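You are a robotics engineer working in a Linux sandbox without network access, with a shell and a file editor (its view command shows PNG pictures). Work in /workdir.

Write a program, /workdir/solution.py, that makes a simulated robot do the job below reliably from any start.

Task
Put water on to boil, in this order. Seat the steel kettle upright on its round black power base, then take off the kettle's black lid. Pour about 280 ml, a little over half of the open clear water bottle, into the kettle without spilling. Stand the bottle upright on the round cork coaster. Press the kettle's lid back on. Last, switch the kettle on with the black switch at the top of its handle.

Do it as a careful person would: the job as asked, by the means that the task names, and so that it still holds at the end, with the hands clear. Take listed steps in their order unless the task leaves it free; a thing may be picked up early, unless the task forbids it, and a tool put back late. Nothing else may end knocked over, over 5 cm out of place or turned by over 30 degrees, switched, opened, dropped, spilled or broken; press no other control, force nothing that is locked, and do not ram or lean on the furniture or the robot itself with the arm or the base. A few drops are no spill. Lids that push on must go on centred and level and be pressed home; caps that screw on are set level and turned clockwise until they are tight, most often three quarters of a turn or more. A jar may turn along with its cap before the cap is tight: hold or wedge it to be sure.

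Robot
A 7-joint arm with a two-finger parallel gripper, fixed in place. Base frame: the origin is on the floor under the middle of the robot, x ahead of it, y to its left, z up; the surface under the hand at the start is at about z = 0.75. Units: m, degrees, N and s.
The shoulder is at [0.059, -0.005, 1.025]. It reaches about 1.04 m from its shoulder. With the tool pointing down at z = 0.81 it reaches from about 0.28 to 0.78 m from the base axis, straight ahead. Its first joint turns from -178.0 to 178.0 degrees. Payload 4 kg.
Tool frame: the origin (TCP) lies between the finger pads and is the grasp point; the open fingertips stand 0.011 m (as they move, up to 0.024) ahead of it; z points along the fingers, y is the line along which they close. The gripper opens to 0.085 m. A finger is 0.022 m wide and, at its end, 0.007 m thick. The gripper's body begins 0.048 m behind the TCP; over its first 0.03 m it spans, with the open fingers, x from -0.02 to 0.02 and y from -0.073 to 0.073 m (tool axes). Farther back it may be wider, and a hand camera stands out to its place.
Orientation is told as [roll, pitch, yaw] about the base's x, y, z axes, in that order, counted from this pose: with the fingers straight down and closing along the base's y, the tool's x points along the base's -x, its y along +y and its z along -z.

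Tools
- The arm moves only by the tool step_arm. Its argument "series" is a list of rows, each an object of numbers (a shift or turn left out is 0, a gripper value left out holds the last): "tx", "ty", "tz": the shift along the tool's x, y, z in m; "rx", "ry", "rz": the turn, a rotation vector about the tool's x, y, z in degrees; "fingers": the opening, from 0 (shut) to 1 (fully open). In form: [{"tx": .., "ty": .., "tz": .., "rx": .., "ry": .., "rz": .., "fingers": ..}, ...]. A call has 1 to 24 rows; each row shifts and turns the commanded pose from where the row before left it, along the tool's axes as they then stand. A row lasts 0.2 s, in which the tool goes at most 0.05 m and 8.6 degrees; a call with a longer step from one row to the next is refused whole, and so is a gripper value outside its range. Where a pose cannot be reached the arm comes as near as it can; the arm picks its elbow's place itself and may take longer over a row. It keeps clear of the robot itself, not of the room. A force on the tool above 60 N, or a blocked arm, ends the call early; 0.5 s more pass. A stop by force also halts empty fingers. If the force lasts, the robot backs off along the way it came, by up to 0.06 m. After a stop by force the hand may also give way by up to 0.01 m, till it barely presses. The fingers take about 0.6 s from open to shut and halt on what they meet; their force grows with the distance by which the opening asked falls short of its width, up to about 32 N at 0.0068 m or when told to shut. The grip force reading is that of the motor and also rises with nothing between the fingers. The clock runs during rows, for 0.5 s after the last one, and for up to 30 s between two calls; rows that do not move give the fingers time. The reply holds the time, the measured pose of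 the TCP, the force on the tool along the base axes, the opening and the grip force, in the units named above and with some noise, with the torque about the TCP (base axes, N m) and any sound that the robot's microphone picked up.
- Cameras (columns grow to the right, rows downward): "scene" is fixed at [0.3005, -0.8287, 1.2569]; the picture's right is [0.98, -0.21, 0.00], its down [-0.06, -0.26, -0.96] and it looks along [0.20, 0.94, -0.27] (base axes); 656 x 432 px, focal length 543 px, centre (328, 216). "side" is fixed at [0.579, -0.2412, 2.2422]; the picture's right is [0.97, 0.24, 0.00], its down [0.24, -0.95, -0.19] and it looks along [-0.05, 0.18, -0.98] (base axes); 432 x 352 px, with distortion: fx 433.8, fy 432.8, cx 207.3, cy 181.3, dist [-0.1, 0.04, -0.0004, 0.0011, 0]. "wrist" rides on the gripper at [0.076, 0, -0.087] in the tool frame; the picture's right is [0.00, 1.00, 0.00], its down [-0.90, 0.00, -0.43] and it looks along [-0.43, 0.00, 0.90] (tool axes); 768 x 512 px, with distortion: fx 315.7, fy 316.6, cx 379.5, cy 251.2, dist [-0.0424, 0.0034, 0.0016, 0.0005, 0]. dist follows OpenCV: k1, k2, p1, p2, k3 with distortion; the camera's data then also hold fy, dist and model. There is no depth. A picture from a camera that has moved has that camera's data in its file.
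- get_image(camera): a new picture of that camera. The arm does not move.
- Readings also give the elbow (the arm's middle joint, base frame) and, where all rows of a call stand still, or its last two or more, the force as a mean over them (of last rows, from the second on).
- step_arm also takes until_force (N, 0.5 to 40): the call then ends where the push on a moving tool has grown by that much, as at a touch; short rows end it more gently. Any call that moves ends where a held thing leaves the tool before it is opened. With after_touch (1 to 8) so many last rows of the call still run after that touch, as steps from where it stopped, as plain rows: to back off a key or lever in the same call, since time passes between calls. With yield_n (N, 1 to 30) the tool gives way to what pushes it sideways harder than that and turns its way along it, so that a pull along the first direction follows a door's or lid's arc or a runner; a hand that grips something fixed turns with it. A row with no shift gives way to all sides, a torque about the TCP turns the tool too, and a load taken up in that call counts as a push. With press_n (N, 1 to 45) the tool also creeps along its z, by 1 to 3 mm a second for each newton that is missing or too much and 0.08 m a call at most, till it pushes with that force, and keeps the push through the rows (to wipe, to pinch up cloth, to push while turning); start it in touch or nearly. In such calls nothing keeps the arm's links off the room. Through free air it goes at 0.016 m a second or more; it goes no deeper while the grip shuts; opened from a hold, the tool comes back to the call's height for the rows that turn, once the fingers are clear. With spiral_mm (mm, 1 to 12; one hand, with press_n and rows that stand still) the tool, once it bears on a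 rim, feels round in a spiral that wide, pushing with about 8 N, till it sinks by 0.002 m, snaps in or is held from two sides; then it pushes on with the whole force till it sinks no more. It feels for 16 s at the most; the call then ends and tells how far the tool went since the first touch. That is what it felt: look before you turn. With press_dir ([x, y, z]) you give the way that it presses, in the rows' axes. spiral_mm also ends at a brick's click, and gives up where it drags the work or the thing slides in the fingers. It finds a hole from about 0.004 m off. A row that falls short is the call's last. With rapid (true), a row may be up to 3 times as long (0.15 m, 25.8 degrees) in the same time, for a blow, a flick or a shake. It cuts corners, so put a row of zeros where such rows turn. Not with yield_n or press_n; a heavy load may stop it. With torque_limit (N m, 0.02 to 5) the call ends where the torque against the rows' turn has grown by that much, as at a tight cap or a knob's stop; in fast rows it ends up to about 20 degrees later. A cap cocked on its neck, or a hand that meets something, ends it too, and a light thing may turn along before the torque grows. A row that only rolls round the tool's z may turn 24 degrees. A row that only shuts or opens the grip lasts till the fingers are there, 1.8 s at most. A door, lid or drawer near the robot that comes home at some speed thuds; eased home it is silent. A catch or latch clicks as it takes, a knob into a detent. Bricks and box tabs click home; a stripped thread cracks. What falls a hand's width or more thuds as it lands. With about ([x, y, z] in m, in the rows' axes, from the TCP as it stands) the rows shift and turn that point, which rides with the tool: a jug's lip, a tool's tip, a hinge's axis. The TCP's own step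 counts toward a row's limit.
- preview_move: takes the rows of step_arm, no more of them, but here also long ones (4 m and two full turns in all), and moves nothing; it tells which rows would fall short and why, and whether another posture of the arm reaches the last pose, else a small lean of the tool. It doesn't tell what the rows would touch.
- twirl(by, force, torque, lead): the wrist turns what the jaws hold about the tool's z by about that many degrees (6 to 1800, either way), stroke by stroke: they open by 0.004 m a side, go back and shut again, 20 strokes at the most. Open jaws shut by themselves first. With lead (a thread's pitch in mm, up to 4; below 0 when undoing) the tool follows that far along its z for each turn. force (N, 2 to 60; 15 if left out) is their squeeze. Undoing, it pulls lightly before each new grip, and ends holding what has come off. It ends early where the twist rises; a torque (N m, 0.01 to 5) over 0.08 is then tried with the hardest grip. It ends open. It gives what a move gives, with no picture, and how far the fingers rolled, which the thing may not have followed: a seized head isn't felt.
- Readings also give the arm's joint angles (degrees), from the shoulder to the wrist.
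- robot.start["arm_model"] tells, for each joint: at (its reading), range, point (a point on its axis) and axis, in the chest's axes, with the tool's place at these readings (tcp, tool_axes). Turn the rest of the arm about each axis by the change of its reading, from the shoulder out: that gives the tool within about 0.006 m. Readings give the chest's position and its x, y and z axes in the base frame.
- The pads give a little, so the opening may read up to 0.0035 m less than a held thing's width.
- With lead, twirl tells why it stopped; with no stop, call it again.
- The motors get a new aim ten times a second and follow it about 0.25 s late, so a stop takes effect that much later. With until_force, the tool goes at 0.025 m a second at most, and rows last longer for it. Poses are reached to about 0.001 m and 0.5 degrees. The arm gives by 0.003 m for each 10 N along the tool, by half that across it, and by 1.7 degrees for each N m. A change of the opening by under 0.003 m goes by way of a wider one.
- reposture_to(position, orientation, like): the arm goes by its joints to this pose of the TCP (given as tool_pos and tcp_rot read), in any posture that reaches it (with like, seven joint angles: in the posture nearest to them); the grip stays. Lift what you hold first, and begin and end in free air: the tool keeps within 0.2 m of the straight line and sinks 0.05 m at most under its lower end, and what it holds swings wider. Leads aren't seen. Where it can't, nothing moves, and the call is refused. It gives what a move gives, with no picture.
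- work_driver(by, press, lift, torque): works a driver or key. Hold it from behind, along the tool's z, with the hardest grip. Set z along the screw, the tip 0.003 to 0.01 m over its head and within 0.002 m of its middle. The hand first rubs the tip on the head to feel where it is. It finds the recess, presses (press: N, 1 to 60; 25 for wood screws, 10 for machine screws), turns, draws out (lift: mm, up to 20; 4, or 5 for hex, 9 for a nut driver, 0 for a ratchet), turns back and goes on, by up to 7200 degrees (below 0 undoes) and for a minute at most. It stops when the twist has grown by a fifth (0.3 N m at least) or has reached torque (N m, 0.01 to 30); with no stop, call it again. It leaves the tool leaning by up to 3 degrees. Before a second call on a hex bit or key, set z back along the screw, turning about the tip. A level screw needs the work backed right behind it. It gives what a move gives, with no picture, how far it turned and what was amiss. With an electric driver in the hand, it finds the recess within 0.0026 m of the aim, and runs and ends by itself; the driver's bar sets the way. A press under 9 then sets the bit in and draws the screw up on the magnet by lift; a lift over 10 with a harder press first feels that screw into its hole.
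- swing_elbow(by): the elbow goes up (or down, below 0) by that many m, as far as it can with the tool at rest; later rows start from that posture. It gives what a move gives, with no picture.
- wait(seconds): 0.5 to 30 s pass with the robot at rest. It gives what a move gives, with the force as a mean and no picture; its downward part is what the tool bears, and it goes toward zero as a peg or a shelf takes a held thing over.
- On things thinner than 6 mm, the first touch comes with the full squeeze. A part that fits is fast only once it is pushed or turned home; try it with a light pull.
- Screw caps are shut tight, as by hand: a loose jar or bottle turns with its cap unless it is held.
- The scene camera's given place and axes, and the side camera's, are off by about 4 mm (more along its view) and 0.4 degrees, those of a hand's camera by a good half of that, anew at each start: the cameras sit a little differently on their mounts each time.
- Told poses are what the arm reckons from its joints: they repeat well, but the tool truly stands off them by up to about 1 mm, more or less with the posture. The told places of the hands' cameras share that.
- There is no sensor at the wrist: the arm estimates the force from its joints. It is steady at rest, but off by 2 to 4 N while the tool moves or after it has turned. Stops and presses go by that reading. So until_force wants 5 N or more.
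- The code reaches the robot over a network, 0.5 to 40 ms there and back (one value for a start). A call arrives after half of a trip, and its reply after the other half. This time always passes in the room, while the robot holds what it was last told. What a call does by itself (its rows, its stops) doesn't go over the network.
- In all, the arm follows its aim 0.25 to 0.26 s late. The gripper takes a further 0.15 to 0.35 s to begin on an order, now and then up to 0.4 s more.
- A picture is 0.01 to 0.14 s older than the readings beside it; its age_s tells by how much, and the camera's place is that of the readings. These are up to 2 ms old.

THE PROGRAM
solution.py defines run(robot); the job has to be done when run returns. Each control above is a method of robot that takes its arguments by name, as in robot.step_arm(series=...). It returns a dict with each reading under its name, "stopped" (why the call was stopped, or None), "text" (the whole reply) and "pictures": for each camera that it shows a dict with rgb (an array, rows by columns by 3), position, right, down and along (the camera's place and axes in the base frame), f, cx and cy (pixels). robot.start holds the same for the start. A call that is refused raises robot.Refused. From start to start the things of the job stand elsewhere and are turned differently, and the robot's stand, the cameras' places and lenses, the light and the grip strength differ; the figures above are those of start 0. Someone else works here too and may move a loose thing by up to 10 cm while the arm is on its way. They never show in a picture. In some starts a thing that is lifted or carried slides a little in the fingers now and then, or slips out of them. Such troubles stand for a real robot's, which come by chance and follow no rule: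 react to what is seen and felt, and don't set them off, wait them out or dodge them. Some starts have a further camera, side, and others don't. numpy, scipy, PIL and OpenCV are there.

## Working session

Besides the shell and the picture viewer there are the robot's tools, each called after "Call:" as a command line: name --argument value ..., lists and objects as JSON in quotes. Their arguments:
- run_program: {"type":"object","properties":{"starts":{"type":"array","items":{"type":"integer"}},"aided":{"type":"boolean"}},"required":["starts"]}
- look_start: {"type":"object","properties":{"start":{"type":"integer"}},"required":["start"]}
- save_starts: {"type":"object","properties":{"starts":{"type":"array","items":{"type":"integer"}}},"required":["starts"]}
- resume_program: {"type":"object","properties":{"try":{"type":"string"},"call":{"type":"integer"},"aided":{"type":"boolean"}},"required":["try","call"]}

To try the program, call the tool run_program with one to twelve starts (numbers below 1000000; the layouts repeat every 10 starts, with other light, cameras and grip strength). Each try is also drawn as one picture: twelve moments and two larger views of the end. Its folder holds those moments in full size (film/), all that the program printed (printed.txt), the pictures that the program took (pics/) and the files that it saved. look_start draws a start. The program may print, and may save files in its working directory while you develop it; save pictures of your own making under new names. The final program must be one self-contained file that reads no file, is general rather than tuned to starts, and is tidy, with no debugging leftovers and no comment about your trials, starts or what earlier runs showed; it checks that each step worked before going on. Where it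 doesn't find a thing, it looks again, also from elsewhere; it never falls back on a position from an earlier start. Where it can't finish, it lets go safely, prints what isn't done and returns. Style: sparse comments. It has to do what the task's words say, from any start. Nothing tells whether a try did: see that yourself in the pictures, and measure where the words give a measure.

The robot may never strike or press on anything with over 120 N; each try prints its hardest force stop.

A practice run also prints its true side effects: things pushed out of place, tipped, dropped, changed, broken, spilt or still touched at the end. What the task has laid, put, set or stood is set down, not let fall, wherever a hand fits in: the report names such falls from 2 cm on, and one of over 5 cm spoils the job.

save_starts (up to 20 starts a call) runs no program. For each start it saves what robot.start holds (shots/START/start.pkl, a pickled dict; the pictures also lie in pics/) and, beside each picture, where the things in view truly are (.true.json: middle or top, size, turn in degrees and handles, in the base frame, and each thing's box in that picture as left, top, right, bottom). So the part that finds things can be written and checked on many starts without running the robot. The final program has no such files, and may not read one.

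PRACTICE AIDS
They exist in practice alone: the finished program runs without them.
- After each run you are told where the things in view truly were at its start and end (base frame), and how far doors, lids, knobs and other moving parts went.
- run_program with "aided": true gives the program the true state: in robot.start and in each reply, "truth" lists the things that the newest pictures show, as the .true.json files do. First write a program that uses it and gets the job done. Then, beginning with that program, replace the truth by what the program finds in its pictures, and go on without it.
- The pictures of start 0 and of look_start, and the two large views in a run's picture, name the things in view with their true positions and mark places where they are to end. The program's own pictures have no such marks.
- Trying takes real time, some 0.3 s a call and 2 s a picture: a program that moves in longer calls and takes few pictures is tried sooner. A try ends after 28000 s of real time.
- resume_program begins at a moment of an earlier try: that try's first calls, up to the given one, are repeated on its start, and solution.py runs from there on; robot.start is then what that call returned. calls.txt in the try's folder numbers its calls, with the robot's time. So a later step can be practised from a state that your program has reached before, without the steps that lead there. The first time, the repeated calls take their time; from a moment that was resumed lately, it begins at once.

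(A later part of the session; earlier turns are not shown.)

```bash
cd /workdir && sed -n 1100,1680p solution.py
```

```text
        search = self.search()
        try:
            search.jump(lambda way: pose)
            self.arm.jump(pose, search.best().posture)
        except OutOfReach:
            self.arm.move(between(self.arm.pose, self.home, 0.3))

    def look_round(self, thing, short):
        """Views of a thing's place from three sides."""
        place, views = self.places[thing], []
        for aside in (-12, 0, 12):
            self.go_to_lookout(bearing(place) + aside, max(0.42, apart(place, np.eye(4)) - short))
            views.append(self.scene.view() if self.scene.over_seat(thing) else self.scene.view_of(thing))
        return views

    def find(self, *things):
        """Look from one place after another until all of these things have been seen."""
        direction = bearing(self.places[things[0]]) if things[0] in self.places else 0
        for aside, distance in ((0, 0.5), (25, 0.5), (-25, 0.5), (0, 0.65), (0, 0.38)):
            self.go_to_lookout(direction + aside, distance)
            things = [thing for thing in things if not self.scene.observe(thing, 0.25)]
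            if not things:
                return
        raise Setback(f"the {things[0].name} was not found")

    def still_there(self, thing, place):
        return strides(place, self.places[thing], 0.015, 12) < 1

    def reach_for(self, source, plan, opening):
        """Bring the hand to its entry pose by a thing, planning anew if the thing is moved meanwhile."""
        for _ in range(4):
            place = self.places[source]
            way = plan(place)
            self.arm.jump(hover(place @ way.entry), way.posture)
            self.arm.fingers(opening)
            seen = self.scene.observe(source)
            if seen and self.still_there(source, place):
                self.arm.move(self.places[source] @ way.entry)
                seen = self.scene.observe(source)
                if seen and self.still_there(source, place):
                    return way
                self.arm.move(hover(self.arm.pose))
            if not seen:
                self.find(source)
        self.astray = source
        raise Setback(f"the {source.name} was not where it had been seen")

    def stack(self, thing):
        return [other for other, place in self.places.items() if apart(place, self.places[thing]) < 0.05]

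    def plan_hold(self, source, place, grasps, onward):
        """The way to take hold of a thing that best suits what onward plans to follow."""
        search, sample = self.search(), grasps[0][0]
        search.places[source], search.width = place, sample.opening
        search.branch("grasp", grasps)
        search.choose("grip", [way.grasp.grip for way in search.ways])
        search.choose("entry", [way.grasp.offset @ way.grip @ way.grasp.back for way in search.ways])
        search.jump(lambda way: hover(place @ way.entry))
        search.move(lambda way: place @ way.entry)
        search.move(lambda way: place @ way.grasp.offset @ way.grip, touching=self.stack(source))
        search.held, search.width = sample.thing, sample.width
        onward(search)
        return search.best()

    def take_hold(self, source, grasps, onward):
        way = self.reach_for(source, lambda place: self.plan_hold(source, place, grasps, onward), grasps[0][0].opening)
        grasp = self.grasp = way.grasp
        pose = self.places[source] @ grasp.offset @ grasp.grip
        self.arm.move(between(pose, pose @ grasp.back, 0.75), pose, speed=0.07)
        self.arm.fingers(*closing_widths(grasp)[1:])
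        if not self.gripping():
            raise Setback(f"the fingers missed the {grasp.thing.name}")
        return way

    def gripping(self):
        return abs(self.arm.width - self.grasp.width) < 0.007

    def check_hold(self):
        if not self.gripping():
            raise Setback(f"the {self.grasp.thing.name} has left the fingers")
        return self.scene.observe_grip()

    def pick(self, source, grasps, onward, lift=0.02):
        def lift_and_on(search):
            search.move(lambda way: shift(z=lift) @ way.pose, touching=self.stack(source))
            onward(search)

        self.take_hold(source, grasps, lift_and_on)
        place = self.places[source] @ self.grasp.offset
        self.vacated = [(place, 0)] if place[2, 3] < TABLE + 0.003 else []
        self.scene.take(self.grasp.thing, self.grasp.grip)
        self.arm.move(shift(z=lift) @ self.arm.pose, speed=0.05)
        self.check_hold()

    def release(self):
        grasp, self.grasp = self.grasp, None
        if self.scene.held:
            self.scene.drop()
        self.arm.fingers(*closing_widths(grasp)[-2::-1])
        self.arm.move(self.arm.pose @ grasp.back, speed=0.07)

    def carry_poses(self, way, support):
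        """The tool's poses at the two ends of the level way to a spot."""
        here, there = way.pose @ inverse(way.grip), self.places.get(support, np.eye(4)) @ way.spot
        height = max(way.height, here[2, 3], there[2, 3] + 0.06)
        return [at_height(upright(pose), height) @ way.grip for pose in (here, there)]

    def plan_placing(self, search, support, spots):
        origin, thing = self.places.get(support, np.eye(4)), search.held
        search.branch("height", CARRY_HEIGHTS)
        search.branch("spot", spots)
        search.choose("ends", [self.carry_poses(way, support) for way in search.ways])
        search.move(lambda way: way.ends[0], touching=self.places)
        search.move(lambda way: way.ends[1])
        search.move(lambda way: origin @ way.spot @ way.grip, touching=[support])
        self.plan_leaving(search, [support, thing])

    @staticmethod
    def plan_leaving(search, touching):
        search.held = None
        search.move(lambda way: way.pose @ way.grasp.back, lambda way: hover(way.pose), touching=touching)

    def carry(self, support, spots):
        """Bring the held thing over one of the spots, given in the axes of the support (None: the table)."""
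        for _ in range(4):
            search = self.search()
            self.plan_placing(search, support, spots)
            way, place = search.best(), self.places.get(support)
            start, end = way.ends
            self.arm.move(start, speed=0.12)
            for pose in (between(end, start, min(1, 0.16 / (apart(start, end) + 1e-6))), end):
                self.arm.move(pose, speed=0.15)
                self.check_hold()
                if support and self.scene.observe(support) and not self.still_there(support, place):
                    break
            else:
                return self.places.get(support, np.eye(4)) @ way.spot
        raise Setback(f"the {support.name} was not where it had been seen")

    def lower(self, goal, force=6, gap=0.015):
        """Lower the held thing until it bears, and check that it does so at its goal."""
        def too_high():
            return (self.arm.pose @ inverse(self.scene.grip))[2, 3] > goal[2, 3] + 0.004

        self.arm.move(shift(z=gap + 0.01) @ goal @ self.scene.grip, speed=0.1)
        self.check_hold()
        self.arm.move(shift(z=gap) @ goal @ self.scene.grip)
        hanging = self.arm.load()
        if not self.arm.feel(shift(z=-0.02) @ goal @ self.scene.grip, force):
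            raise Setback(f"nothing was felt under the {self.scene.held.name}")
        if too_high():
            self.check_hold()
        if too_high():
            raise Setback(f"the {self.scene.held.name} met something too early")
        for _ in range(4):
            if hanging - self.arm.load() > 3.5:
                break
            self.arm.move(shift(z=-0.001) @ self.arm.pose)

    def set_down(self, support, spots):
        thing = self.scene.held
        self.lower(self.carry(support, spots))
        self.release()
        self.rise_and_see(thing)

    def rise_and_see(self, thing):
        self.scene.observe(thing)
        self.arm.move(hover(self.arm.pose))
        if not self.scene.observe(thing):
            self.find(thing)

    def recover(self):
        """After a setback: put down what is still held, and take the open hand up."""
        arm, scene = self.arm, self.scene
        self.astray = scene.held or self.astray
        with suppress(Setback):
            if scene.held and self.gripping():
                arm.move(shift(z=0.04) @ arm.pose, speed=0.05)
                self.set_down(None, self.vacated + [(spot, cost + 2) for spot, cost in self.bare_spots()])
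        with suppress(Setback):
            if scene.held and self.gripping():
                arm.feel(at_height(arm.pose @ inverse(scene.grip), TABLE - 0.02) @ scene.grip, 6)
        with suppress(Setback):
            if self.grasp:
                self.release()
        with suppress(Setback):
            arm.move(hover(arm.pose), speed=0.1)

    def find_astray(self, thing):
        """Find a thing that has fallen or was badly set down: on the table, or askew on its seat."""
        scene, place, seat = self.scene, upright(self.places[thing]), self.scene.seat(thing)
        scene.put(thing, at_height(place, TABLE))
        if thing is LID:
            self.right_lid()
        with suppress(Setback):
            self.find(thing)
            if not scene.over_seat(thing, 0.05 + thing.ring[2]):
                return
        scene.put(thing, upright(seat, yaw_of(place)) if thing is LID else at_height(self.places[thing], seat[2, 3]))
        if thing is BOTTLE:
            return self.find(thing)
        scene.observe_askew(thing, self.look_round(thing, 0.1))

    def right_lid(self):
        """If the lid lies upside down, lever it over, if need be after moving it to where there is most room."""
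        done = None
        for _ in range(7):
            views = self.look_round(LID, 0.2)
            if not self.scene.observe_overturned(views):
                return
            self.table_views = self.table_views + views
            room = LEAST_ROOM if done == self.slide_lid else 0.06
            done = first_within_reach(lambda: self.lever_lid(room), self.slide_lid, self.nudge_lid)
        raise Setback("the lid lies upside down")

    def clutter(self, points, radius):
        return NearestNDInterpolator(*clutter_map(self.table_views, radius))(points)

    def plan_lever(self, sites, room):
        strips = along(sites, (-0.11, -0.06, 0.09, LID_FLIGHT))
        near, far = self.clutter(strips, room), self.clutter(strips, 0.085)
        costs = np.minimum(far, 1.5).sum(1) + remoteness(strips[:, -1])
        search = self.search()
        search.width = FULL_OPENING
        search.branch("site", [(site, cost) for site, cost in enumerate(costs) if near[site].max() < 1])
        search.branch("poses", [(lever_poses(roll), 0) for roll in (-90, 90)])
        search.choose("poses", [sites[way.site] @ way.poses for way in search.ways])
        search.jump(lambda way: hover(way.poses[0]))
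        search.move(lambda way: way.poses[1], lambda way: way.poses[-1], touching=[LID])
        return search

    def lever_lid(self, room):
        site = lever_site(self.places[LID])
        way = self.plan_lever([site], room).best()
        self.arm.jump(hover(way.poses[0]), way.posture)
        self.arm.fingers(FULL_OPENING)
        self.arm.move(*way.poses, hover(way.poses[-1]), speed=0.07)
        self.scene.put(LID, site @ shift(LID_FLIGHT))

    def slide_lid(self):
        def slid(pose, site):
            return sites[site] @ inverse(lever_site(self.places[LID])) @ pose

        def onward(search):
            search.branch("site", options)
            search.move(lambda way: slid(way.pose, way.site))
            self.plan_leaving(search, [LID])

        here, sites = lever_site(self.places[LID]), [site for site, _ in self.bare_spots(20)]
        tracks = np.linspace(here[:3, 3], along(sites, (0,))[:, 0], 12, axis=1)
        clutter = (self.clutter(tracks, 0.04) * (np.linalg.norm(tracks - here[:3, 3], axis=2) > 0.12)).max(1)
        options = [(site, cost + 2 * clutter[site])
                   for site, cost in self.plan_lever(sites, LEAST_ROOM + 0.02).cheapest("site").items()
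                   if clutter[site] < 1]
        way = self.take_hold(LID, CONE_GRASPS, onward)
        self.arm.move(slid(self.arm.pose, way.site), speed=0.05, rate=25)
        self.scene.put(LID, slid(self.places[LID], way.site))
        self.release()
        self.arm.move(hover(self.arm.pose))

    def nudge_lid(self):
        """With the shut fingers, push a lid that the hand cannot get at toward the open table."""
        if self.grasp or KETTLE in self.places or self.scene.over_seat(LID):
            raise OutOfReach("the lid could not be brought within reach")
        sites = [at_height(upright(self.places[LID], yaw), TABLE) for yaw in range(0, 360, 10)]
        tracks = along(sites, (0, 0.025, 0.05, 0.08))
        gaps = np.array([np.linalg.norm((tracks - apply(place, (x, 0, 0)))[..., :2], axis=2) - radius - LID.ring[2]
                         for thing, place in self.places.items() if thing is not LID
                         for x, radius, _ in thing.columns or [(0, thing.ring[2], 0)]])
        before, after = remoteness(tracks[:, 0]), remoteness(tracks[:, -1])
        free = (gaps > np.minimum(gaps[..., :1], 0.01) - 0.001).all((0, 2)) & (after < np.maximum(before, 2))
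        costs = np.minimum(self.clutter(tracks, 0.05), 2).sum(1) + after - 60 * np.minimum(0.05, gaps[..., -1].min(0))
        search = self.search()
        search.width = 0
        search.branch("site", [(site, cost) for site, cost, good in zip(sites, costs, free) if good])
        search.branch("touch", LID_TOUCHES)
        search.jump(lambda way: hover(way.site @ shift(-0.03) @ way.touch))
        search.move(*(lambda way, x=x: way.site @ shift(x) @ way.touch for x in (-0.03, 0.08)), touching=[LID])
        way = search.best()
        start = way.site @ shift(-0.03) @ way.touch
        self.arm.jump(hover(start), way.posture)
        self.arm.fingers(0)
        self.arm.move(shift(z=0.08) @ start)
        self.astray = LID
        if not self.arm.feel(start, 8):
            self.arm.feel(way.site @ shift(0.08) @ way.touch, 8)
            self.scene.put(LID, way.site @ shift(0.08))
        self.arm.move(hover(self.arm.pose), speed=0.1)
        self.arm.fingers(FULL_OPENING)

    def attempt(self, step):
        for _ in range(8):
            try:
                if self.astray:
                    self.find_astray(self.astray)
                    self.astray = None
                step()
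                return True
            except Setback as why:
                print(f"Setback: {why}.")
                self.recover()
        return False

    def bare_spots(self, count=8):
        """Free places on the table for what is in the hand, near the kettle's base."""
        yaws = range(0, 360, 30)
        points, clutter = clutter_map(self.table_views, 0.075)
        costs = 2 * clutter + 2 * np.linalg.norm(points - self.places[BASE][:3, 3], axis=1)
        reach = np.linalg.norm(points[:, :2], axis=1)
        costs[(reach < 0.42) | (reach > 0.72) | (clutter > 1)] = np.inf
        for thing, place in self.places.items():
            if thing is not self.scene.held:
                costs[np.linalg.norm(points[:, :2] - place[:2, 3], axis=1) < 0.15] = np.inf
        spots = []
        while len(spots) < count * len(yaws) and np.isfinite(costs.min()):
            point = points[costs.argmin()]
            self.scene.used.append(point[:2] * 0.9)
            spots += [(shift(*point) @ turn(z=yaw), costs.min()) for yaw in yaws]
            costs[np.linalg.norm(points - point, axis=1) < 0.05] = np.inf
        return spots

    def look_for_room(self):
        self.table_views = []
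        for aside in (0, 25, -25):
            self.go_to_lookout(bearing(self.places[BASE]) + aside, 0.47, 15)
            self.table_views.append(self.scene.view())
            spots = self.bare_spots()
            if spots:
                return spots
        raise Setback("no free place was seen on the table")

    def survey(self):
        self.find(KETTLE, BASE, BOTTLE, COASTER)
        self.scene.calibrate(self.first_views)
        self.table_views = self.scene.records[BASE]

    def seats(self):
        """The ways for the kettle to stand on its base, with the cost of reaching its lid and switch then."""
        def seat(yaw):
            return shift(z=BASE_TOP) @ turn(z=yaw)

        def costs(poses):
            search = self.search()
            search.branch("yaw", [(yaw, 0) for yaw in range(0, 360, 15)])
            search.branch("pose", poses)
            search.jump(lambda way: hover(self.places[BASE] @ seat(way.yaw) @ way.pose))
            return search.cheapest("yaw")

        lid = costs([(LID_SEAT @ grasp.grip, cost) for grasp, cost in lid_grasps(LID_SEAT)])
        switch = costs(SWITCH_TOUCHES)
        return [(seat(yaw), 2 * lid[yaw] + switch[yaw]) for yaw in lid if yaw in switch]

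    def turn_kettle(self, onward):
        """If need be, turn the kettle where it stands, so that the hand gets at its handle with ease."""
        costs = {}
        for angle in (0, -30, 30, -55, 55, -80, 80, -105, 105):
            with suppress(OutOfReach):
                costs[angle] = self.plan_hold(KETTLE, self.places[KETTLE] @ turn(z=angle), LOOP_GRASPS, onward).cost
            if costs.get(0, np.inf) < 4:
                return
        for angle in sorted(costs, key=lambda angle: costs[angle] + (1 + abs(angle) / 100 if angle else 0)):
            if angle == 0:
                return
            with suppress(OutOfReach):
                return self.twist_kettle(angle)

    def twist_kettle(self, angle):
        def onward(search):
            search.move(*[lambda way: way.pose @ inverse(way.grip) @ turn(z=angle / 4) @ way.grip] * 4)

        self.take_hold(KETTLE, HANDLE_TOP_GRASPS, onward)
        place = self.places[KETTLE]
        grip = inverse(place) @ self.arm.pose
        self.arm.follow([place @ turn(z=part) @ grip for part in ramp((0, 4), (0, angle))])
        self.release()
        self.scene.put(KETTLE, place @ turn(z=angle))
        self.scene.observe(KETTLE)
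        self.arm.move(hover(self.arm.pose))

    def seat_kettle(self):
        def onward(search):
            self.plan_placing(search, BASE, spots)

        spots = self.seats()
        self.turn_kettle(onward)
        self.pick(KETTLE, LOOP_GRASPS, onward)
        self.set_down(BASE, spots)
        self.check_seated()

    def on_base(self, kettle):
        seat = self.scene.seat(KETTLE)
        return tilt_of(kettle) <= 3 and kettle[2, 3] < seat[2, 3] + 0.005 and apart(kettle, seat) < 0.02

    def check_seated(self):
        if not self.on_base(self.scene.stance(KETTLE)):
            self.find_astray(KETTLE)
            if not self.on_base(self.places[KETTLE]):
                raise Setback("the kettle is not seated")

    def pick_lid(self, support, spots):
        def onward(search):
            self.plan_placing(search, support, spots)

        if KETTLE in self.places:
            self.pick(KETTLE, lid_grasps(LID_SEAT), onward, 0.07)
        else:
            self.pick(LID, lid_grasps(np.eye(4)) + ([] if support else ROLLED_LID_GRASPS), onward, 0.07)

    def lay_lid_down(self):
        """Take the lid to a free place, turned much as it sits on the kettle."""
        yaw = yaw_of(self.places[self.kettle()])
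        spots = [(spot, cost + abs(wrap(yaw_of(spot) - yaw)) / 90) for spot, cost in self.look_for_room()]
        self.pick_lid(None, spots)
        self.set_down(None, spots)

    def open_kettle(self):
        if KETTLE in self.places or self.scene.over_seat(LID):
            self.lay_lid_down()
        if min(apart(self.places[LID], self.places[thing]) for thing in (BOTTLE, COASTER)) < 0.105:
            first_within_reach(self.lay_lid_down, self.nudge_lid)
            raise Setback("the lid lay in the bottle's way")
        self.find(OPEN_KETTLE, BOTTLE, COASTER)

    def plan_pouring(self, search):
        kettle = self.places[OPEN_KETTLE]
        search.branch("aim", [((bearing(kettle) + heading - side, side), 0)
                              for heading in range(-90, 91, 15) for side in (-90, 90)])
        search.branch("rise", CARRY_HEIGHTS)
        search.move(lambda way: at_height(upright(way.pose @ inverse(way.grip)), way.rise) @ way.grip,
                    touching=self.places)
        search.move(lambda way: at_height(tipped(kettle, way.aim, 0), way.rise) @ way.grip)
        search.move(*(lambda way, angle=angle: tipped(kettle, way.aim, angle) @ way.grip
                      for angle in (0, 45, 65, max(POUR_ANGLES), 65, 45, 0)))
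        self.plan_placing(search, COASTER, COASTER_SPOTS)

    def tip_bottle(self, aim):
        def tip(times, angles):
            poses = [tipped(self.places[OPEN_KETTLE], aim, angle) @ self.scene.grip for angle in ramp(times, angles)]
            if strides(self.arm.pose, poses[0], 0.015, 6) > 1:
                self.arm.move(poses[0], speed=0.05)
            self.arm.follow(poses)

        def look():
            if not self.check_hold():
                raise Setback("the bottle's neck was not seen")
            self.scene.observe(OPEN_KETTLE)

        kettle, most = self.places[OPEN_KETTLE], POUR_ANGLES[self.tips]
        look()
        if self.still_there(OPEN_KETTLE, kettle):
            tip((0, 0.4, 2, 2.4), (0, 4, DRY_ANGLE - 4, DRY_ANGLE))
            look()
            if self.still_there(OPEN_KETTLE, kettle):
                self.tips += 1
                tip((0, 1, 3, 4.8, 9.4, 14.4), (DRY_ANGLE, 55, 73, 80, most, most))
                self.check_hold()
                tip((0, 1.6), (most, DRY_ANGLE))
            tip((0, 1.6, 2), (DRY_ANGLE, 4, 0))

    def poured_ml(self):
        """How much is gone from the upright bottle, by the water's level; None if that does not show."""
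        self.arm.load(1.5)
        self.check_hold()
        level = water_level(self.scene.view(), self.arm.pose @ inverse(self.scene.grip))
        return level and BOTTLE_ML - 1e6 * np.pi * WATER_RADIUS ** 2 * level

    def poured_enough(self):
        poured = self.poured_ml()
        if not poured or poured < LEAST_ML:
            self.carry(COASTER, COASTER_SPOTS)
            poured = self.poured_ml() or poured
        if not poured:
            print("The water's level does not show; the amount is judged by the bottle's tilt.")
            return True
        print(f"About {poured:.0f} ml are poured.")
        return poured >= LEAST_ML

    def pour(self):
        arm, scene = self.arm, self.scene
        self.pick(BOTTLE, BOTTLE_GRASPS, self.plan_pouring)
        for _ in range(6):
            if self.tips and self.poured_enough():
                return
            if self.tips == len(POUR_ANGLES):
                break
            search = self.search()
            self.plan_pouring(search)
            way = search.best()
            here, ready = upright(arm.pose @ inverse(scene.grip)), tipped(self.places[OPEN_KETTLE], way.aim, 0)
            poses = at_height(here, way.rise), at_height(ready, way.rise), ready
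            arm.move(*(pose @ scene.grip for pose in poses), speed=0.12)
            self.tip_bottle(way.aim)
        raise Setback("too little water has run out")

    def stand_bottle(self):
        if not self.scene.over_seat(BOTTLE, 0.012):
            if not self.scene.held:
                self.pick(BOTTLE, BOTTLE_GRASPS, lambda search: self.plan_placing(search, COASTER, COASTER_SPOTS))
            self.set_down(COASTER, COASTER_SPOTS)
        if not self.scene.over_seat(BOTTLE, 0.012):
            raise Setback("the bottle is not on the coaster")

    def lid_snapped(self):
        return self.arm.heard.rfind("snap") > self.arm.heard.rfind("pop")

    def close_kettle(self):
        arm, scene, spots = self.arm, self.scene, [(LID_SEAT, 0)]
        if LID in self.places and not scene.over_seat(LID):
            self.find(OPEN_KETTLE, LID)
        try:
            self.pick_lid(self.kettle(), spots)
        except OutOfReach:
            first_within_reach(self.lay_lid_down, self.nudge_lid)
            raise
        goal = self.carry(OPEN_KETTLE, spots)
        if strides(scene.first_grip, scene.grip, 0.008, 12) > 1:
            raise Setback("the lid has slid in the fingers")
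        self.lower(scene.lid_home if strides(goal, scene.lid_home, 0.006, 5) < 1 else goal, 14, 0.036)
        if not self.lid_snapped():
            arm.press_in(16)
        if not self.lid_snapped():
            raise Setback("the lid did not snap home")
        self.release()
        del self.places[LID]
        scene.put(KETTLE, self.places.pop(OPEN_KETTLE))
        self.rise_and_see(KETTLE)
        if not self.lid_snapped():
            raise Setback("the lid came loose again")

    def press_switch(self):
        def plan(place):
            search = self.search()
            search.width = 0
            search.branch("touch", SWITCH_TOUCHES)
            search.choose("entry", [shift(z=0.04) @ way.touch for way in search.ways])
            search.jump(lambda way: hover(place @ way.entry))
            search.move(lambda way: place @ way.entry)
            search.move(lambda way: place @ way.touch, touching=[KETTLE])
            return search.best()

        way = self.reach_for(KETTLE, plan, 0)
        if not self.on_base(self.places[KETTLE]):
            raise Setback("the kettle has been moved")
        touch = self.places[KETTLE] @ way.touch
        self.arm.move(shift(z=0.005) @ touch, speed=0.05)
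        free = self.arm.load()
        for depth in np.arange(0, 0.013, 0.0015):
            self.arm.move(shift(z=-depth) @ touch)
            if self.switched_on() or free + self.arm.force[2] > 6:
                break
        # A switch that has sprung back would click again under the same stroke.
        self.arm.move(shift(z=0.005) @ touch, shift(z=-depth) @ touch, self.places[KETTLE] @ way.entry, speed=0.02)
        self.rise_and_see(KETTLE)

    def switched_on(self):
        return self.arm.heard.count("click") % 2 == 1

    def switch_on(self):
        if not self.on_base(self.places[KETTLE]):
            self.seat_kettle()
        self.check_seated()
        if not self.switched_on():
            self.press_switch()
            self.check_seated()
        if not self.switched_on():
            raise Setback("the switch did not latch")


def run(robot):
    job = Job(robot)
    steps = [(job.survey, "finding the things"),
             (job.seat_kettle, "seating the kettle on its base"),
             (job.open_kettle, "taking off the lid"),
             (job.pour, "pouring the water"),
             (job.stand_bottle, "standing the bottle on the coaster"),
             (job.close_kettle, "pressing the lid back on"),
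             (job.switch_on, "switching the kettle on")]
    for index, (step, _) in enumerate(steps):
        if not job.attempt(step):
            print("Not done:", "; ".join(words for _, words in steps[index:]))
            return
```

```bash
cd /workdir && ls runs | tail -15; ls runs/$(ls runs | tail -1); cat t52.py; cat t51.py; cat lg.sh; cat build.sh
```

```text
058_start175
058_start176
058_start177
058_start178
058_start179
059_start210
059_start211
059_start212
059_start213
059_start214
059_start215
059_start216
059_start217
059_start218
059_start219
calls.txt
film
film.png
pics
printed.txt
solution.py
from t51 import *
def measure(d):
    fs=sorted(glob.glob(d+'/pics/*wrist.png'));out=[]
    k=max(i for i,f in enumerate(fs) if abs((J:=json.load(open(f[:-4]+'.json')))['right'][2])>.95 and J['position'][2]>.93 and (View(load(f)).tints['blue'][:300,280:480]>.2).mean()>.01)
    for f in fs[k+1:k+3]:
        p=load(f);v=View(p);tool=v.told@inverse(NOM);v=v.without(moved(gripper_parts(.056),tool));b=shift(*tool[:3,3])@turn(z=np.degrees(np.arctan2(tool[1,2],tool[0,2])))@shift(.003,0,-.116)
        fr=max((refine([v],BOTTLE,refine([v],BOTTLE,b@shift(x,0,z),(.01,.01,.01,0,0,0),.012).pose,(.01,.01,.01,0,0,0),.004) for x in (-.008,0,.008) for z in (0,-.01)),key=merit)
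        z,ff,*_=max((disc(v,fr.pose,lv) for lv in (water_level(v,fr.pose) or .07,)),key=lambda r:merit(r[1]))
        out.append(f"{ml(z[2])-18}({fr.share:.1f},{ff.share:.1f})")
    return out
for d in sorted(sum((glob.glob(f'runs/{a}*') for a in sys.argv[1:]),[])): print(d[-3:],*measure(d),end=' | ')
from t49 import *
def disc(view,bottle,level):
    v=copy(view);c=np.log(view.rgb+.05);v.tints={'water':cv2.GaussianBlur((c[...,1]-c[...,0]).astype(np.float32),(0,0),1.2)*8}
    shape=[Part(circles((WATER_RADIUS,0)),True),Part(box((-.04,-.004),(-.04,.04),(0,.001)),False)]
    f=Fit(upright(bottle@shift(z=level)),0,0)
    for _ in range(2): f=fit([(v,shape,'water')],f.pose,(.02,.02,.04,0,0,0),.006)
    z=(inverse(bottle)@f.pose)[:3,3]
    return z,f,v,shape
ml=lambda l:round(BOTTLE_ML-1e6*np.pi*WATER_RADIUS**2*l)
if __name__=='__main__':
  ims=[];R=[]
  for d in sorted(sum((glob.glob(f'runs/{a}*') for a in sys.argv[1:]),[])):
    L=open(d+'/log.txt').read()
    if '== close_kettle' not in L: continue
    errs=re.findall(r'grip bottle .*tilt (\S+) ERR \[(.*?)\]',L);k=max(i for i,e in enumerate(errs) if float(e[0])>80);out=[]
    for (v,est,p),e in list(zip(levelviews(d[5:]),errs[k+1:]))[:2]:
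        c=apply(est,(0,0,.1045))-np.array(e[1].split(),float)/1000;T=shift(*c)@turn(z=yaw_of(est))@shift(z=-.1045)
        a,b=water_level(v,est),water_level(v,T)
        if not a or not b: continue
        z,f,v2,sh=disc(v,est,a);R.append((ml(a),ml(b),ml(z[2])));out.append(f"{ml(a)}/{ml(b)}/{ml(z[2])} {f.share:.1f}")
        if len(out)==1 and len(ims)<8: ims.append(cv2.resize(overlay(p,v2,moved(sh,f.pose),'water',300),(300,220)))
    print(d[-3:],*out[:1],end=' | ')
  R=np.array(R);print('\n',R.mean(0),R.std(0),(R-R[:,1:2]).std(0))
  cv2.imwrite('v/a.png',np.vstack([np.hstack(ims[:4]),np.hstack(ims[4:8])]))
#!/bin/bash
# lg.sh run [pattern]; Q=1 keeps joints
grep . runs/$1/log.txt | grep -v get_image | sed -E "s/\{'stopped in row.*//; s/stopped in row ([0-9]+): the force on the tool changed.*/TOUCH\1/; s/np.float64//g; s/array//g; s/ +/ /g; s/\[ /[/g; s/ \]/]/g; s/ yaw -0.0 tilt 0.0//; s/ tilt 0.0//; s/truetilt/tt/; s/observe/obs/; s/ True//; s/\{?.mean force.?: \[[^]]*\]//; s/'//g; s/\b0\././g" | ( [ -z "$Q" ] && sed -E 's/ q\[[^]]*\]//; s/posture: \([^)]*\)//' || cat ) | grep -E "${2:-.}" | cut -c1-${W:-150}
#!/bin/bash
cd /workdir; python3 - "$@" <<'P'
import glob,sys
s='\n\n'.join(open(f).read() for f in sorted(glob.glob('src/[a-y]_*.py')))
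open('main.py','w').write(s)
open('solution.py','w').write(s+''.join('\n\n'+open(f).read() for f in sys.argv[1:]))
P
```

View /workdir/runs/059_start214/film.png

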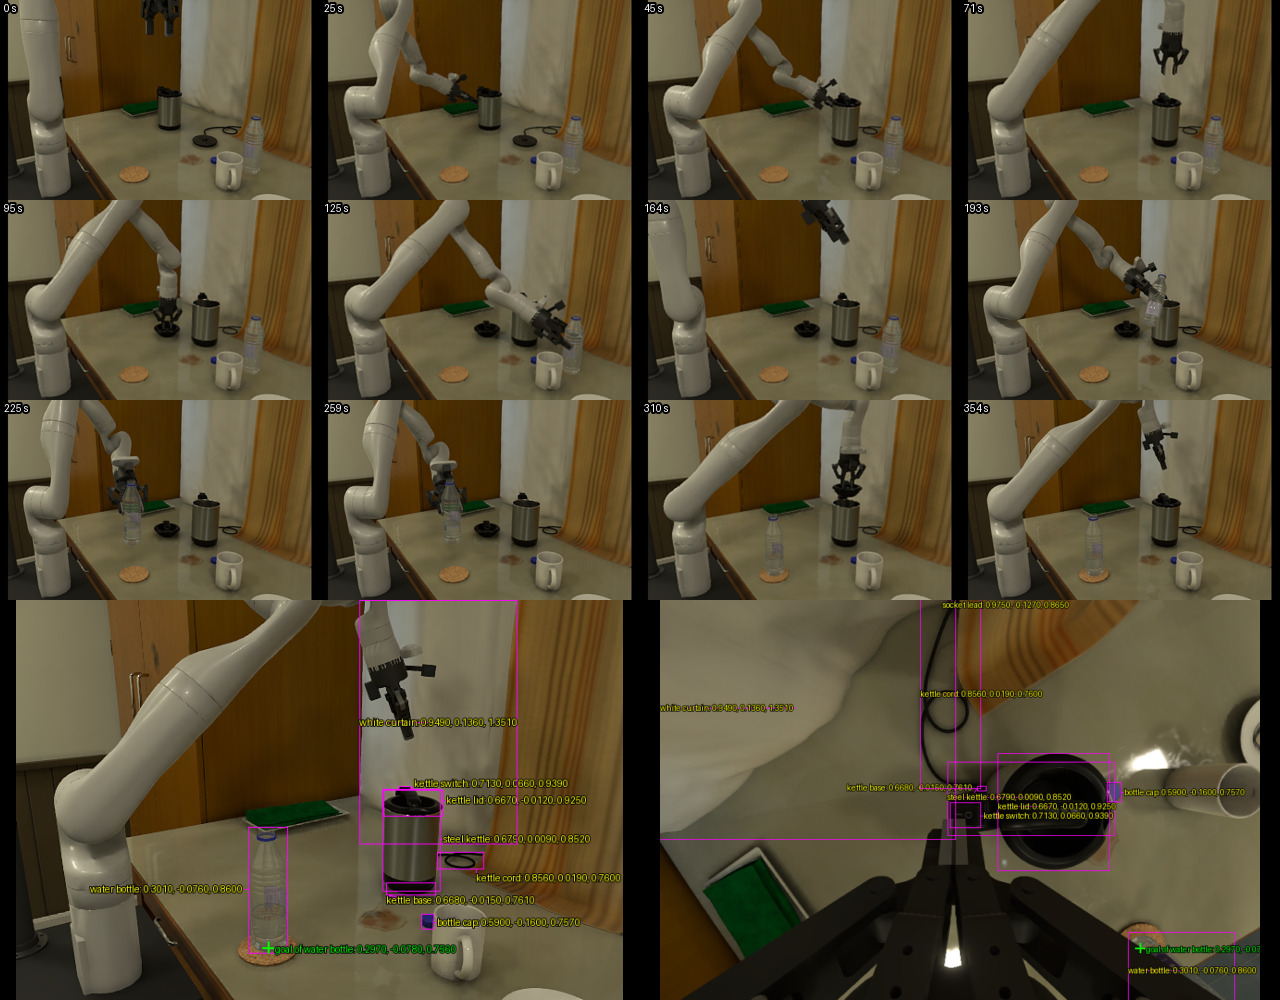

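```bash
cd /workdir && for d in runs/059*; do echo "$d: $(tr '\n' ' ' < $d/printed.txt)"; done; cat t49.py; cat ed.py; cat dbg.py
```

```text
runs/059_start210: About 279 ml are poured. 
runs/059_start211: Setback: no safe way within reach was found. About 284 ml are poured. 
runs/059_start212: About 283 ml are poured. 
runs/059_start213: About 283 ml are poured. 
runs/059_start214: Setback: no safe way within reach was found. About 353 ml are poured. Setback: the bottle is not on the coaster. 
runs/059_start215: About 290 ml are poured. 
runs/059_start216: About 258 ml are poured. 
runs/059_start217: About 317 ml are poured. 
runs/059_start218: About 313 ml are poured. 
runs/059_start219: About 264 ml are poured. 
from rp import *
import pickle
def levelviews(name):
    r=Run(name);L=open(r.d+'/log.txt').read();es=[e for e in r.log if e['thing']=='bottle' and e['kind']=='grip']
    k=max(i for i,e in enumerate(es) if tilt_of(e['tool']@inverse(e['grip']))>80);out=[]
    for e in es[k+1:]:
        nx=r.log[[id(x) for x in r.log].index(id(e))+1]
        j=r.job(e);v=j.scene.view();est=e['tool']@inverse(nx['grip'] if nx['grip'] is not None else e['grip']);out.append((v,est,r.pic()))
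    return out
def strip(view,bottle):
    levels, angles = np.arange(0.04, 0.15, 0.0005), np.radians(np.linspace(-60, 60, 61))
    arc = WATER_RADIUS * np.c_[np.cos(angles), np.sin(angles), 0 * angles]
    return levels,np.log(view.sample(view.rgb, view.project(apply(bottle, [arc + (0, 0, z) for z in levels]))) + 0.05)
if __name__=='__main__':
  rows=[]
  for name in sys.argv[1:]:
    ims=[]
    for v,est,p in levelviews(name)[:3]:
        lv,c=strip(v,est);d=c[...,0]-c[...,1]
        fall = np.median(ndimage.gaussian_filter(d, (3, 2), order=(1, 0)), axis=1);l=lv[fall.argmax()]
        print(name,round(l,4),fall.max().round(4),fall[np.abs(lv-l)>.006].max().round(4))
        ims+=[cv2.resize(np.asarray(p['rgb'])[100:500,230:530,::-1],(225,300)),cv2.resize(cv2.cvtColor(np.clip(128+(d-np.median(d))*1200,0,255).astype(np.uint8)[::-1],cv2.COLOR_GRAY2BGR),(100,300))]
    rows.append(np.hstack(ims))
  cv2.imwrite('v/a.png',np.vstack(rows))
import glob
def sub(f,a,b,n=1):
    f=glob.glob(f'src/{f}_*.py')[0] if len(f)==1 else f
    s=open(f).read();assert s.count(a)>=1 and (n==0 or s.count(a)==n),(f,a,s.count(a));open(f,'w').write(s.replace(a,b))
def cut(f,a,b,new):
    f=glob.glob(f'src/{f}_*.py')[0] if len(f)==1 else f
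    s=open(f).read();i=s.index(a);j=s.index(b,i+1) if b else len(s);open(f,'w').write(s[:i]+new+s[j:])
# ===== DEBUG (not part of the final program) =====
import time as _time, traceback as _tb, sys as _sys
np.set_printoptions(suppress=True, linewidth=200, precision=4)
_N = 700; _T = {}; _S = SimpleNamespace(n=0, t=0, job=None, last={}, pics=0, what=None)
def _true(thing):
    try:
        if thing in (KETTLE, OPEN_KETTLE):
            k, s = _T['steel kettle'], _T['kettle switch']
            A = np.array([(0.0275,0,0.089),(0.1005,0,0.105),(0.0795,0,0.179)]); B = np.array([k['centre'],k['handles'][0],s['pivot']])
            if k['tilt'] == 0:
                return shift(*k['centre']) @ turn(z=k['yaw']) @ shift(-0.0275, 0, -0.089)
            R = Rotation.align_vectors(np.vstack([B-B.mean(0),0.1*np.array(s['axis'])]),np.vstack([A-A.mean(0),[0,0.1,0]]))[0].as_matrix()
            return frame(B.mean(0)-R@A.mean(0), R.T)
        if thing is BASE: return shift(*_T['kettle baseT']['top']) @ shift(z=-BASE_TOP)
        if thing is COASTER: return shift(*_T['coasterT']['top']) @ shift(z=-COASTER_TOP)
        if thing is BOTTLE: return shift(*_T['water bottle']['centre']) @ shift(z=-0.1045)
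        if thing is LID:
            l = _T['kettle lid']; return shift(*l['centre']) @ turn(z=l['yaw']) @ shift(-0.0024, 0, -0.026)
    except KeyError:
        return None
def _ps(p): return f"{(p[:3,3]).round(4)} yaw {yaw_of(p):.1f} tilt {tilt_of(p):.1f}"
def _err(thing, p):
    t = _true(thing)
    if t is None: return ''
    c = {BOTTLE: (0, 0, 0.1045), LID: (0.0024, 0, 0.026)}.get(thing, (0, 0, 0))
    name = {BOTTLE: 'water bottle', LID: 'kettle lid', KETTLE: 'steel kettle', OPEN_KETTLE: 'steel kettle'}.get(thing)
    return f" ERR {((apply(p, c) - apply(t, c))*1000).round(1)}" + (f" dyaw {wrap(yaw_of(p)-yaw_of(t)):.1f}" if thing.marks else '') + (f" truetilt {_T[name]['tilt']}" if name else '')
class _Robot:
    def __init__(s, r):
        s.r = r; s.start = r.start; s.Refused = r.Refused; s.take(r.start)
    def take(s, o):
        tr = o.get('truth')
        if isinstance(tr, dict): tr = tr.get('things', tr)
        for t in tr or []:
            k = t['name'] + ('T' if 'top' in t else ''); p = np.array(t.get('centre', t.get('top')))
            held = _S.job and _S.job.grasp and {KETTLE: ('steel kettle', 'kettle switch', 'kettle lid', 'steel kettleT'), LID: ('kettle lid',), BOTTLE: ('water bottle',)}[_S.job.grasp.thing] or ()
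            if k in _S.last and k not in held and (np.linalg.norm(p - _S.last[k]) > 0.004 or (k in ('mug','bottle cap','white tray','saucer') and (p != _S.last[k]).any())): print(f"   !! {k} moved {_S.last[k]} -> {p} tilt {t.get('tilt')} yaw {t.get('yaw')}")
            _T[k] = t; _S.last[k] = p
    def __getattr__(s, name):
        def f(**k):
            o = getattr(s.r, name)(**k); _S.n += 1; _S.t = o.get('t', _S.t); s.take(o)
            if _S.job and _S.job.grasp: _S.what = {KETTLE: 'steel kettle', LID: 'kettle lid', BOTTLE: 'water bottle'}[_S.job.grasp.thing]
            h = _T.get(_S.what); h = f"T{h['centre']}/{h['yaw']:.0f}/{h['tilt']}".replace(',', '') if h else ''
            if 'tool_pos' in o:
                ex = {a: b for a, b in o.items() if a not in ('stopped','text','t','tool_pos','tcp_rot','wrist_force','torque','gripper_width','finger_force','joint angles','elbow','chest position','chest axes','truth','pictures',"joints allow a turn about the tool's z of",'stops so far')}
                print(f"  #{_S.n} t{o['t']:.1f} {name[:4]}{len(k.get('series', ''))} p{np.round(o['tool_pos'],4)} F{np.round(o['wrist_force'],1)} w{o['gripper_width']:.4f}/{o['finger_force']:.0f} q{np.round(o['joint angles']).astype(int)} {h} {o.get('heard') or ''} {o['stopped'] or ''}")
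            else: print(f"  #{_S.n} {name} {k.get('camera','')}")
            return o
        return f
def _wrap(cls, name, after=None, before=None):
    old = getattr(cls, name)
    def f(self, *a, **k):
        if before: before(self, *a)
        r = old(self, *a, **k)
        if after: after(self, r, *a)
        return r
    f.__name__ = name; f.__doc__ = old.__doc__
    setattr(cls, name, f)
_fits = []
_refine = refine
def refine(*a, **k):
    r = _refine(*a, **k); _fits.append(f"{len(a[0])}v {r.share:.2f}/{r.count}"); return r
def _fl():
    s = ' '.join(_fits if len(_fits) < 3 else [_fits[0], f'..{len(_fits)}..', _fits[-1]]); _fits.clear(); return s
def _keep(sc, kind, thing):
    import pickle
    with open('log.pkl', 'ab') as f:
        pickle.dump(dict(n=_S.n, kind=kind, thing=thing.name, places={t.name: p for t, p in sc.places.items()}, errors=sc.errors, tool=sc.arm.pose, width=sc.arm.width, posture=sc.arm.posture,
                         held=sc.held and sc.held.name, grip=sc.grip, true={t.name: _true(t) for t in (KETTLE, OPEN_KETTLE, LID, BASE, COASTER, BOTTLE)}, told={c: v[1].told for c, v in sc.newest.items()}, T=dict(_T)), f)
_wrap(Scene, 'observe', lambda s, r, th, *a: print(f" observe {th.name} {r} [{_fl()}] " + (_ps(s.places[th]) + _err(th, s.places[th]) if th in s.places else '')), lambda s, th, *a: _keep(s, 'observe', th))
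_wrap(Scene, 'stance', lambda s, r, th, *a: print(f" stance {th.name} [{_fl()}] {_ps(r)}{_err(th, r)}"))
_wrap(Scene, 'observe_overturned', lambda s, r, *a: print(f" overturned {r} [{' '.join(_fits)}] {_fl() and ''}{_ps(s.places[LID] @ OVERTURNED)}{_err(LID, s.places[LID])}"))
def _g(s, r, *a):
    d = _S.job.grasp.grip @ inverse(s.grip); p = s.arm.pose @ inverse(s.grip)
    print(f" grip {s.held.name} {r} [{_fl()}] slid {((s.grip-_S.job.grasp.grip)[:3,3]*1000).round(1)} rot {turn_between(np.eye(4), d).round(1)} tilt {tilt_of(p):.1f}{_err(s.held, p)}")
_wrap(Scene, 'observe_grip', _g, lambda s, *a: _keep(s, 'grip', s.held))
def _c(s, r, f):
    _fl()
    for c, e in s.errors.items(): print(' calib', c, (e[:3,3]*1000).round(1), turn_between(np.eye(4), e).round(2))
    for th, p in s.places.items(): print(' calibrated', th.name, _ps(p), _err(th, p))
_wrap(Scene, 'calibrate', _c)
def _b(s, r):
    d = {k: (v if np.isscalar(v) or k == 'aim' else np.round(v).astype(int) if k == 'posture' else _ps(v) if k in ('spot', 'touch', 'site') else f"{yaw_of(v.offset @ v.grip @ turn(x=180)):.0f}/{180-tilt_of(v.grip):.0f}") for k, v in vars(r).items() if k not in ('pose', 'grip', 'ends', 'entry', 'cost', 'poses') and v is not None}
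    print(f" plan cost {s.costs.min():.2f} of {len(s.costs)} cpu {_time.process_time()-s.t0:.1f} {d}")
_wrap(Search, 'best', _b)
_wrap(Search, '__init__', before=lambda s, *a: setattr(s, 't0', _time.process_time()))
_wrap(Job, '__init__', lambda s, r, *a: setattr(_S, 'job', s))
for _n in ('survey', 'seat_kettle', 'twist_kettle', 'open_kettle', 'pour', 'stand_bottle', 'close_kettle', 'switch_on', 'recover', 'find_astray', 'lever_lid', 'slide_lid', 'nudge_lid'):
    if hasattr(Job, _n): _wrap(Job, _n, before=lambda s, *a, n=_n: print(f"== {n} t={_S.t}"))
_run = run
def run(robot):
    import contextlib
    with open('log.txt', 'w', buffering=1) as f, contextlib.redirect_stdout(f):
        try: _run(_Robot(robot))
        except Exception: print(_tb.format_exc())
        print('END t', _S.t, 'calls', _S.n, 'switch', _T.get('kettle switch', {}).get('now'))
    print(''.join(l for l in open('log.txt') if not l.startswith((' ', '==')) or '!!' in l and 'kettle' not in l and 'curtain' not in l)[-int(_N):])
```

```bash
cd /workdir && ./build.sh dbg.py && tail -5 solution.py | cut -c1-100
```

```text
    with open('log.txt', 'w', buffering=1) as f, contextlib.redirect_stdout(f):
        try: _run(_Robot(robot))
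        except Exception: print(_tb.format_exc())
        print('END t', _S.t, 'calls', _S.n, 'switch', _T.get('kettle switch', {}).get('now'))
    print(''.join(l for l in open('log.txt') if not l.startswith((' ', '==')) or '!!' in l and 'kett
```

Call:
run_program --starts '[214,217,218,211]' --aided true

```text
start 214: the program ran to its end; ended at 271 s after 176 calls; force stops 0; side effects: none; picture: runs/060_start214/film.png
truly, at the start (base frame, m): steel kettle middle [0.644, 0.242, 0.839], turned 85.0 degrees; kettle base top [0.668, -0.015, 0.763], turned -20.0 degrees; water bottle middle [0.649, -0.271, 0.854], turned 173.0 degrees; coaster top [0.298, -0.078, 0.756], turned -96.0 degrees; kettle switch middle [0.65, 0.308, 0.93], turned to 0.0 degrees (shut 0.0, open 14.0)
truly, at the end (base frame, m): steel kettle middle [0.68, 0.009, 0.852], turned 60.0 degrees; water bottle middle [0.299, -0.078, 0.86], turned 128.0 degrees; coaster top [0.298, -0.078, 0.756], turned -96.0 degrees; kettle switch middle [0.713, 0.066, 0.939], turned to 14.0 degrees (shut 0.0, open 14.0); kettle lid middle [0.667, -0.012, 0.925], turned 60.0 degrees; kettle base middle [0.668, -0.015, 0.761], turned 57.0 degrees; kettle cord middle [0.856, 0.02, 0.76]; white curtain middle [0.949, 0.136, 1.351], its own corners [[0.934, 0.487, 0.752], [1.019, -0.249, 0.751], [0.971, -0.162, 1.964], [0.929, 0.449, 1.965]], 5% lying open; socket lead middle [0.975, -0.127, 0.865]; bottle cap middle [0.59, -0.16, 0.757], turned -90.0 degrees
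truly, parts that move: kettle switch turns from 0 (shut) to 14 (open) degrees: 0 at the start, 0 to 14 on the way, 14 at the end; cutlery drawer slides from 0 (shut) to 310 (open) mm: 0 at the start, 0 to 0 on the way, 0 at the end
About 283 ml are poured.
END t 270.6 calls 176 switch 14.0

start 217: the program ran to its end; ended at 300 s after 190 calls; force stops 0; side effects: none; picture: runs/060_start217/film.png
truly, at the start (base frame, m): steel kettle middle [0.47, 0.264, 0.839], turned 40.0 degrees; kettle base top [0.744, 0.02, 0.763], turned 99.0 degrees; water bottle middle [0.664, -0.299, 0.854], turned -86.0 degrees; coaster top [0.313, -0.086, 0.756], turned -166.0 degrees; kettle switch middle [0.521, 0.307, 0.93], turned to 0.0 degrees (shut 0.0, open 14.0); kettle lid middle [0.451, 0.248, 0.912], turned 40.0 degrees
truly, at the end (base frame, m): steel kettle middle [0.761, 0.001, 0.852], turned -45.0 degrees; water bottle middle [0.312, -0.081, 0.86], turned -102.0 degrees; coaster top [0.313, -0.087, 0.756], turned -166.0 degrees; kettle switch middle [0.808, -0.046, 0.939], turned to 14.0 degrees (shut 0.0, open 14.0); kettle lid middle [0.743, 0.018, 0.925], turned -44.0 degrees; kettle cord middle [0.834, -0.011, 0.76]; kettle base middle [0.744, 0.02, 0.761], turned 176.0 degrees; white curtain middle [0.949, 0.136, 1.351], its own corners [[0.934, 0.487, 0.752], [1.019, -0.249, 0.751], [0.971, -0.163, 1.964], [0.929, 0.449, 1.965]], 5% lying open; bottle cap middle [0.59, -0.16, 0.757], turned -90.0 degrees
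truly, parts that move: kettle switch turns from 0 (shut) to 14 (open) degrees: 0 at the start, 0 to 14 on the way, 14 at the end; sundries drawer slides from 0 (shut) to 310 (open) mm: 0 at the start, 0 to 0 on the way, 0 at the end
About 302 ml are poured.
END t 299.6 calls 190 switch 14.0

start 218: the program ran to its end; ended at 357 s after 222 calls; force stops 0; side effects: none; picture: runs/060_start218/film.png
truly, at the start (base frame, m): steel kettle middle [0.616, 0.09, 0.839], turned 149.0 degrees; kettle base top [0.806, -0.034, 0.763], turned 10.0 degrees; water bottle middle [0.541, -0.118, 0.854], turned -108.0 degrees; coaster top [0.353, -0.279, 0.756], turned 153.0 degrees; kettle switch middle [0.56, 0.124, 0.93], turned to 0.0 degrees (shut 0.0, open 14.0); coaster middle [0.353, -0.279, 0.753], turned 153.0 degrees
truly, at the end (base frame, m): steel kettle middle [0.78, -0.046, 0.852], turned -150.0 degrees; water bottle middle [0.359, -0.269, 0.86], turned -121.0 degrees; coaster top [0.353, -0.279, 0.756], turned 153.0 degrees; kettle switch middle [0.723, -0.079, 0.939], turned to 14.0 degrees (shut 0.0, open 14.0); kettle lid middle [0.802, -0.034, 0.925], turned -150.0 degrees; kettle base middle [0.806, -0.034, 0.761], turned 87.0 degrees; socket lead middle [0.975, -0.227, 0.865]; kettle cord middle [0.916, -0.023, 0.76]; bottle cap middle [0.59, -0.26, 0.757], turned -90.0 degrees; white curtain middle [0.949, 0.036, 1.351], its own corners [[0.934, 0.387, 0.752], [1.019, -0.349, 0.751], [0.971, -0.263, 1.964], [0.929, 0.349, 1.965]], 5% lying open
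truly, parts that move: kettle switch turns from 0 (shut) to 14 (open) degrees: 0 at the start, 0 to 14 on the way, 14 at the end
Setback: the arm stopped: stopped in row 8: the held thing left the tool; the commanded pose is now the measured one.
   !! water bottle moved [ 0.548 -0.096  0.857] -> [ 0.55  -0.088  0.856] tilt 4 yaw -106.0
   !! water bottle moved [ 0.55  -0.088  0.856] -> [ 0.553 -0.081  0.854] tilt 0 yaw -106.0
About 299 ml are poured.
   !! water bottle moved [ 0.357 -0.273  0.861] -> [ 0.359 -0.269  0.86 ] tilt 0 yaw -121.0
END t 356.9 calls 222 switch 14.0

start 211: the program ran to its end; ended at 296 s after 194 calls; force stops 0; side effects: none; picture: runs/060_start211/film.png
truly, at the start (base frame, m): steel kettle middle [0.557, 0.095, 0.839], turned 148.0 degrees; kettle base top [0.833, 0.102, 0.763], turned 167.0 degrees; water bottle middle [0.689, -0.306, 0.854], turned -54.0 degrees; coaster top [0.296, 0.047, 0.756], turned -152.0 degrees; kettle switch middle [0.501, 0.13, 0.93], turned to 0.0 degrees (shut 0.0, open 14.0); kettle lid middle [0.578, 0.081, 0.912], turned 148.0 degrees
truly, at the end (base frame, m): steel kettle middle [0.806, 0.109, 0.852], turned 165.0 degrees; water bottle middle [0.294, 0.046, 0.86], turned 54.0 degrees; coaster top [0.296, 0.047, 0.756], turned -152.0 degrees; kettle switch middle [0.743, 0.126, 0.939], turned to 14.0 degrees (shut 0.0, open 14.0); kettle lid middle [0.831, 0.103, 0.925], turned 165.0 degrees; kettle base middle [0.833, 0.102, 0.761], turned -116.0 degrees; white curtain middle [0.999, 0.086, 1.351], its own corners [[0.984, 0.437, 0.752], [1.069, -0.299, 0.751], [1.021, -0.213, 1.964], [0.979, 0.399, 1.965]], 5% lying open; kettle cord middle [0.918, -0.035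, 0.76]; white tray middle [0.726, 0.429, 0.758], turned -88.0 degrees; face cloth middle [0.724, 0.442, 0.764], its own corners [[0.589, 0.396, 0.773], [0.591, 0.487, 0.773], [0.853, 0.486, 0.77], [0.85, 0.394, 0.767]], 36% lying open
truly, parts that move: kettle switch turns from 0 (shut) to 14 (open) degrees: 0 at the start, 0 to 14 on the way, 14 at the end
About 279 ml are poured.
END t 295.8 calls 194 switch 14.0
```

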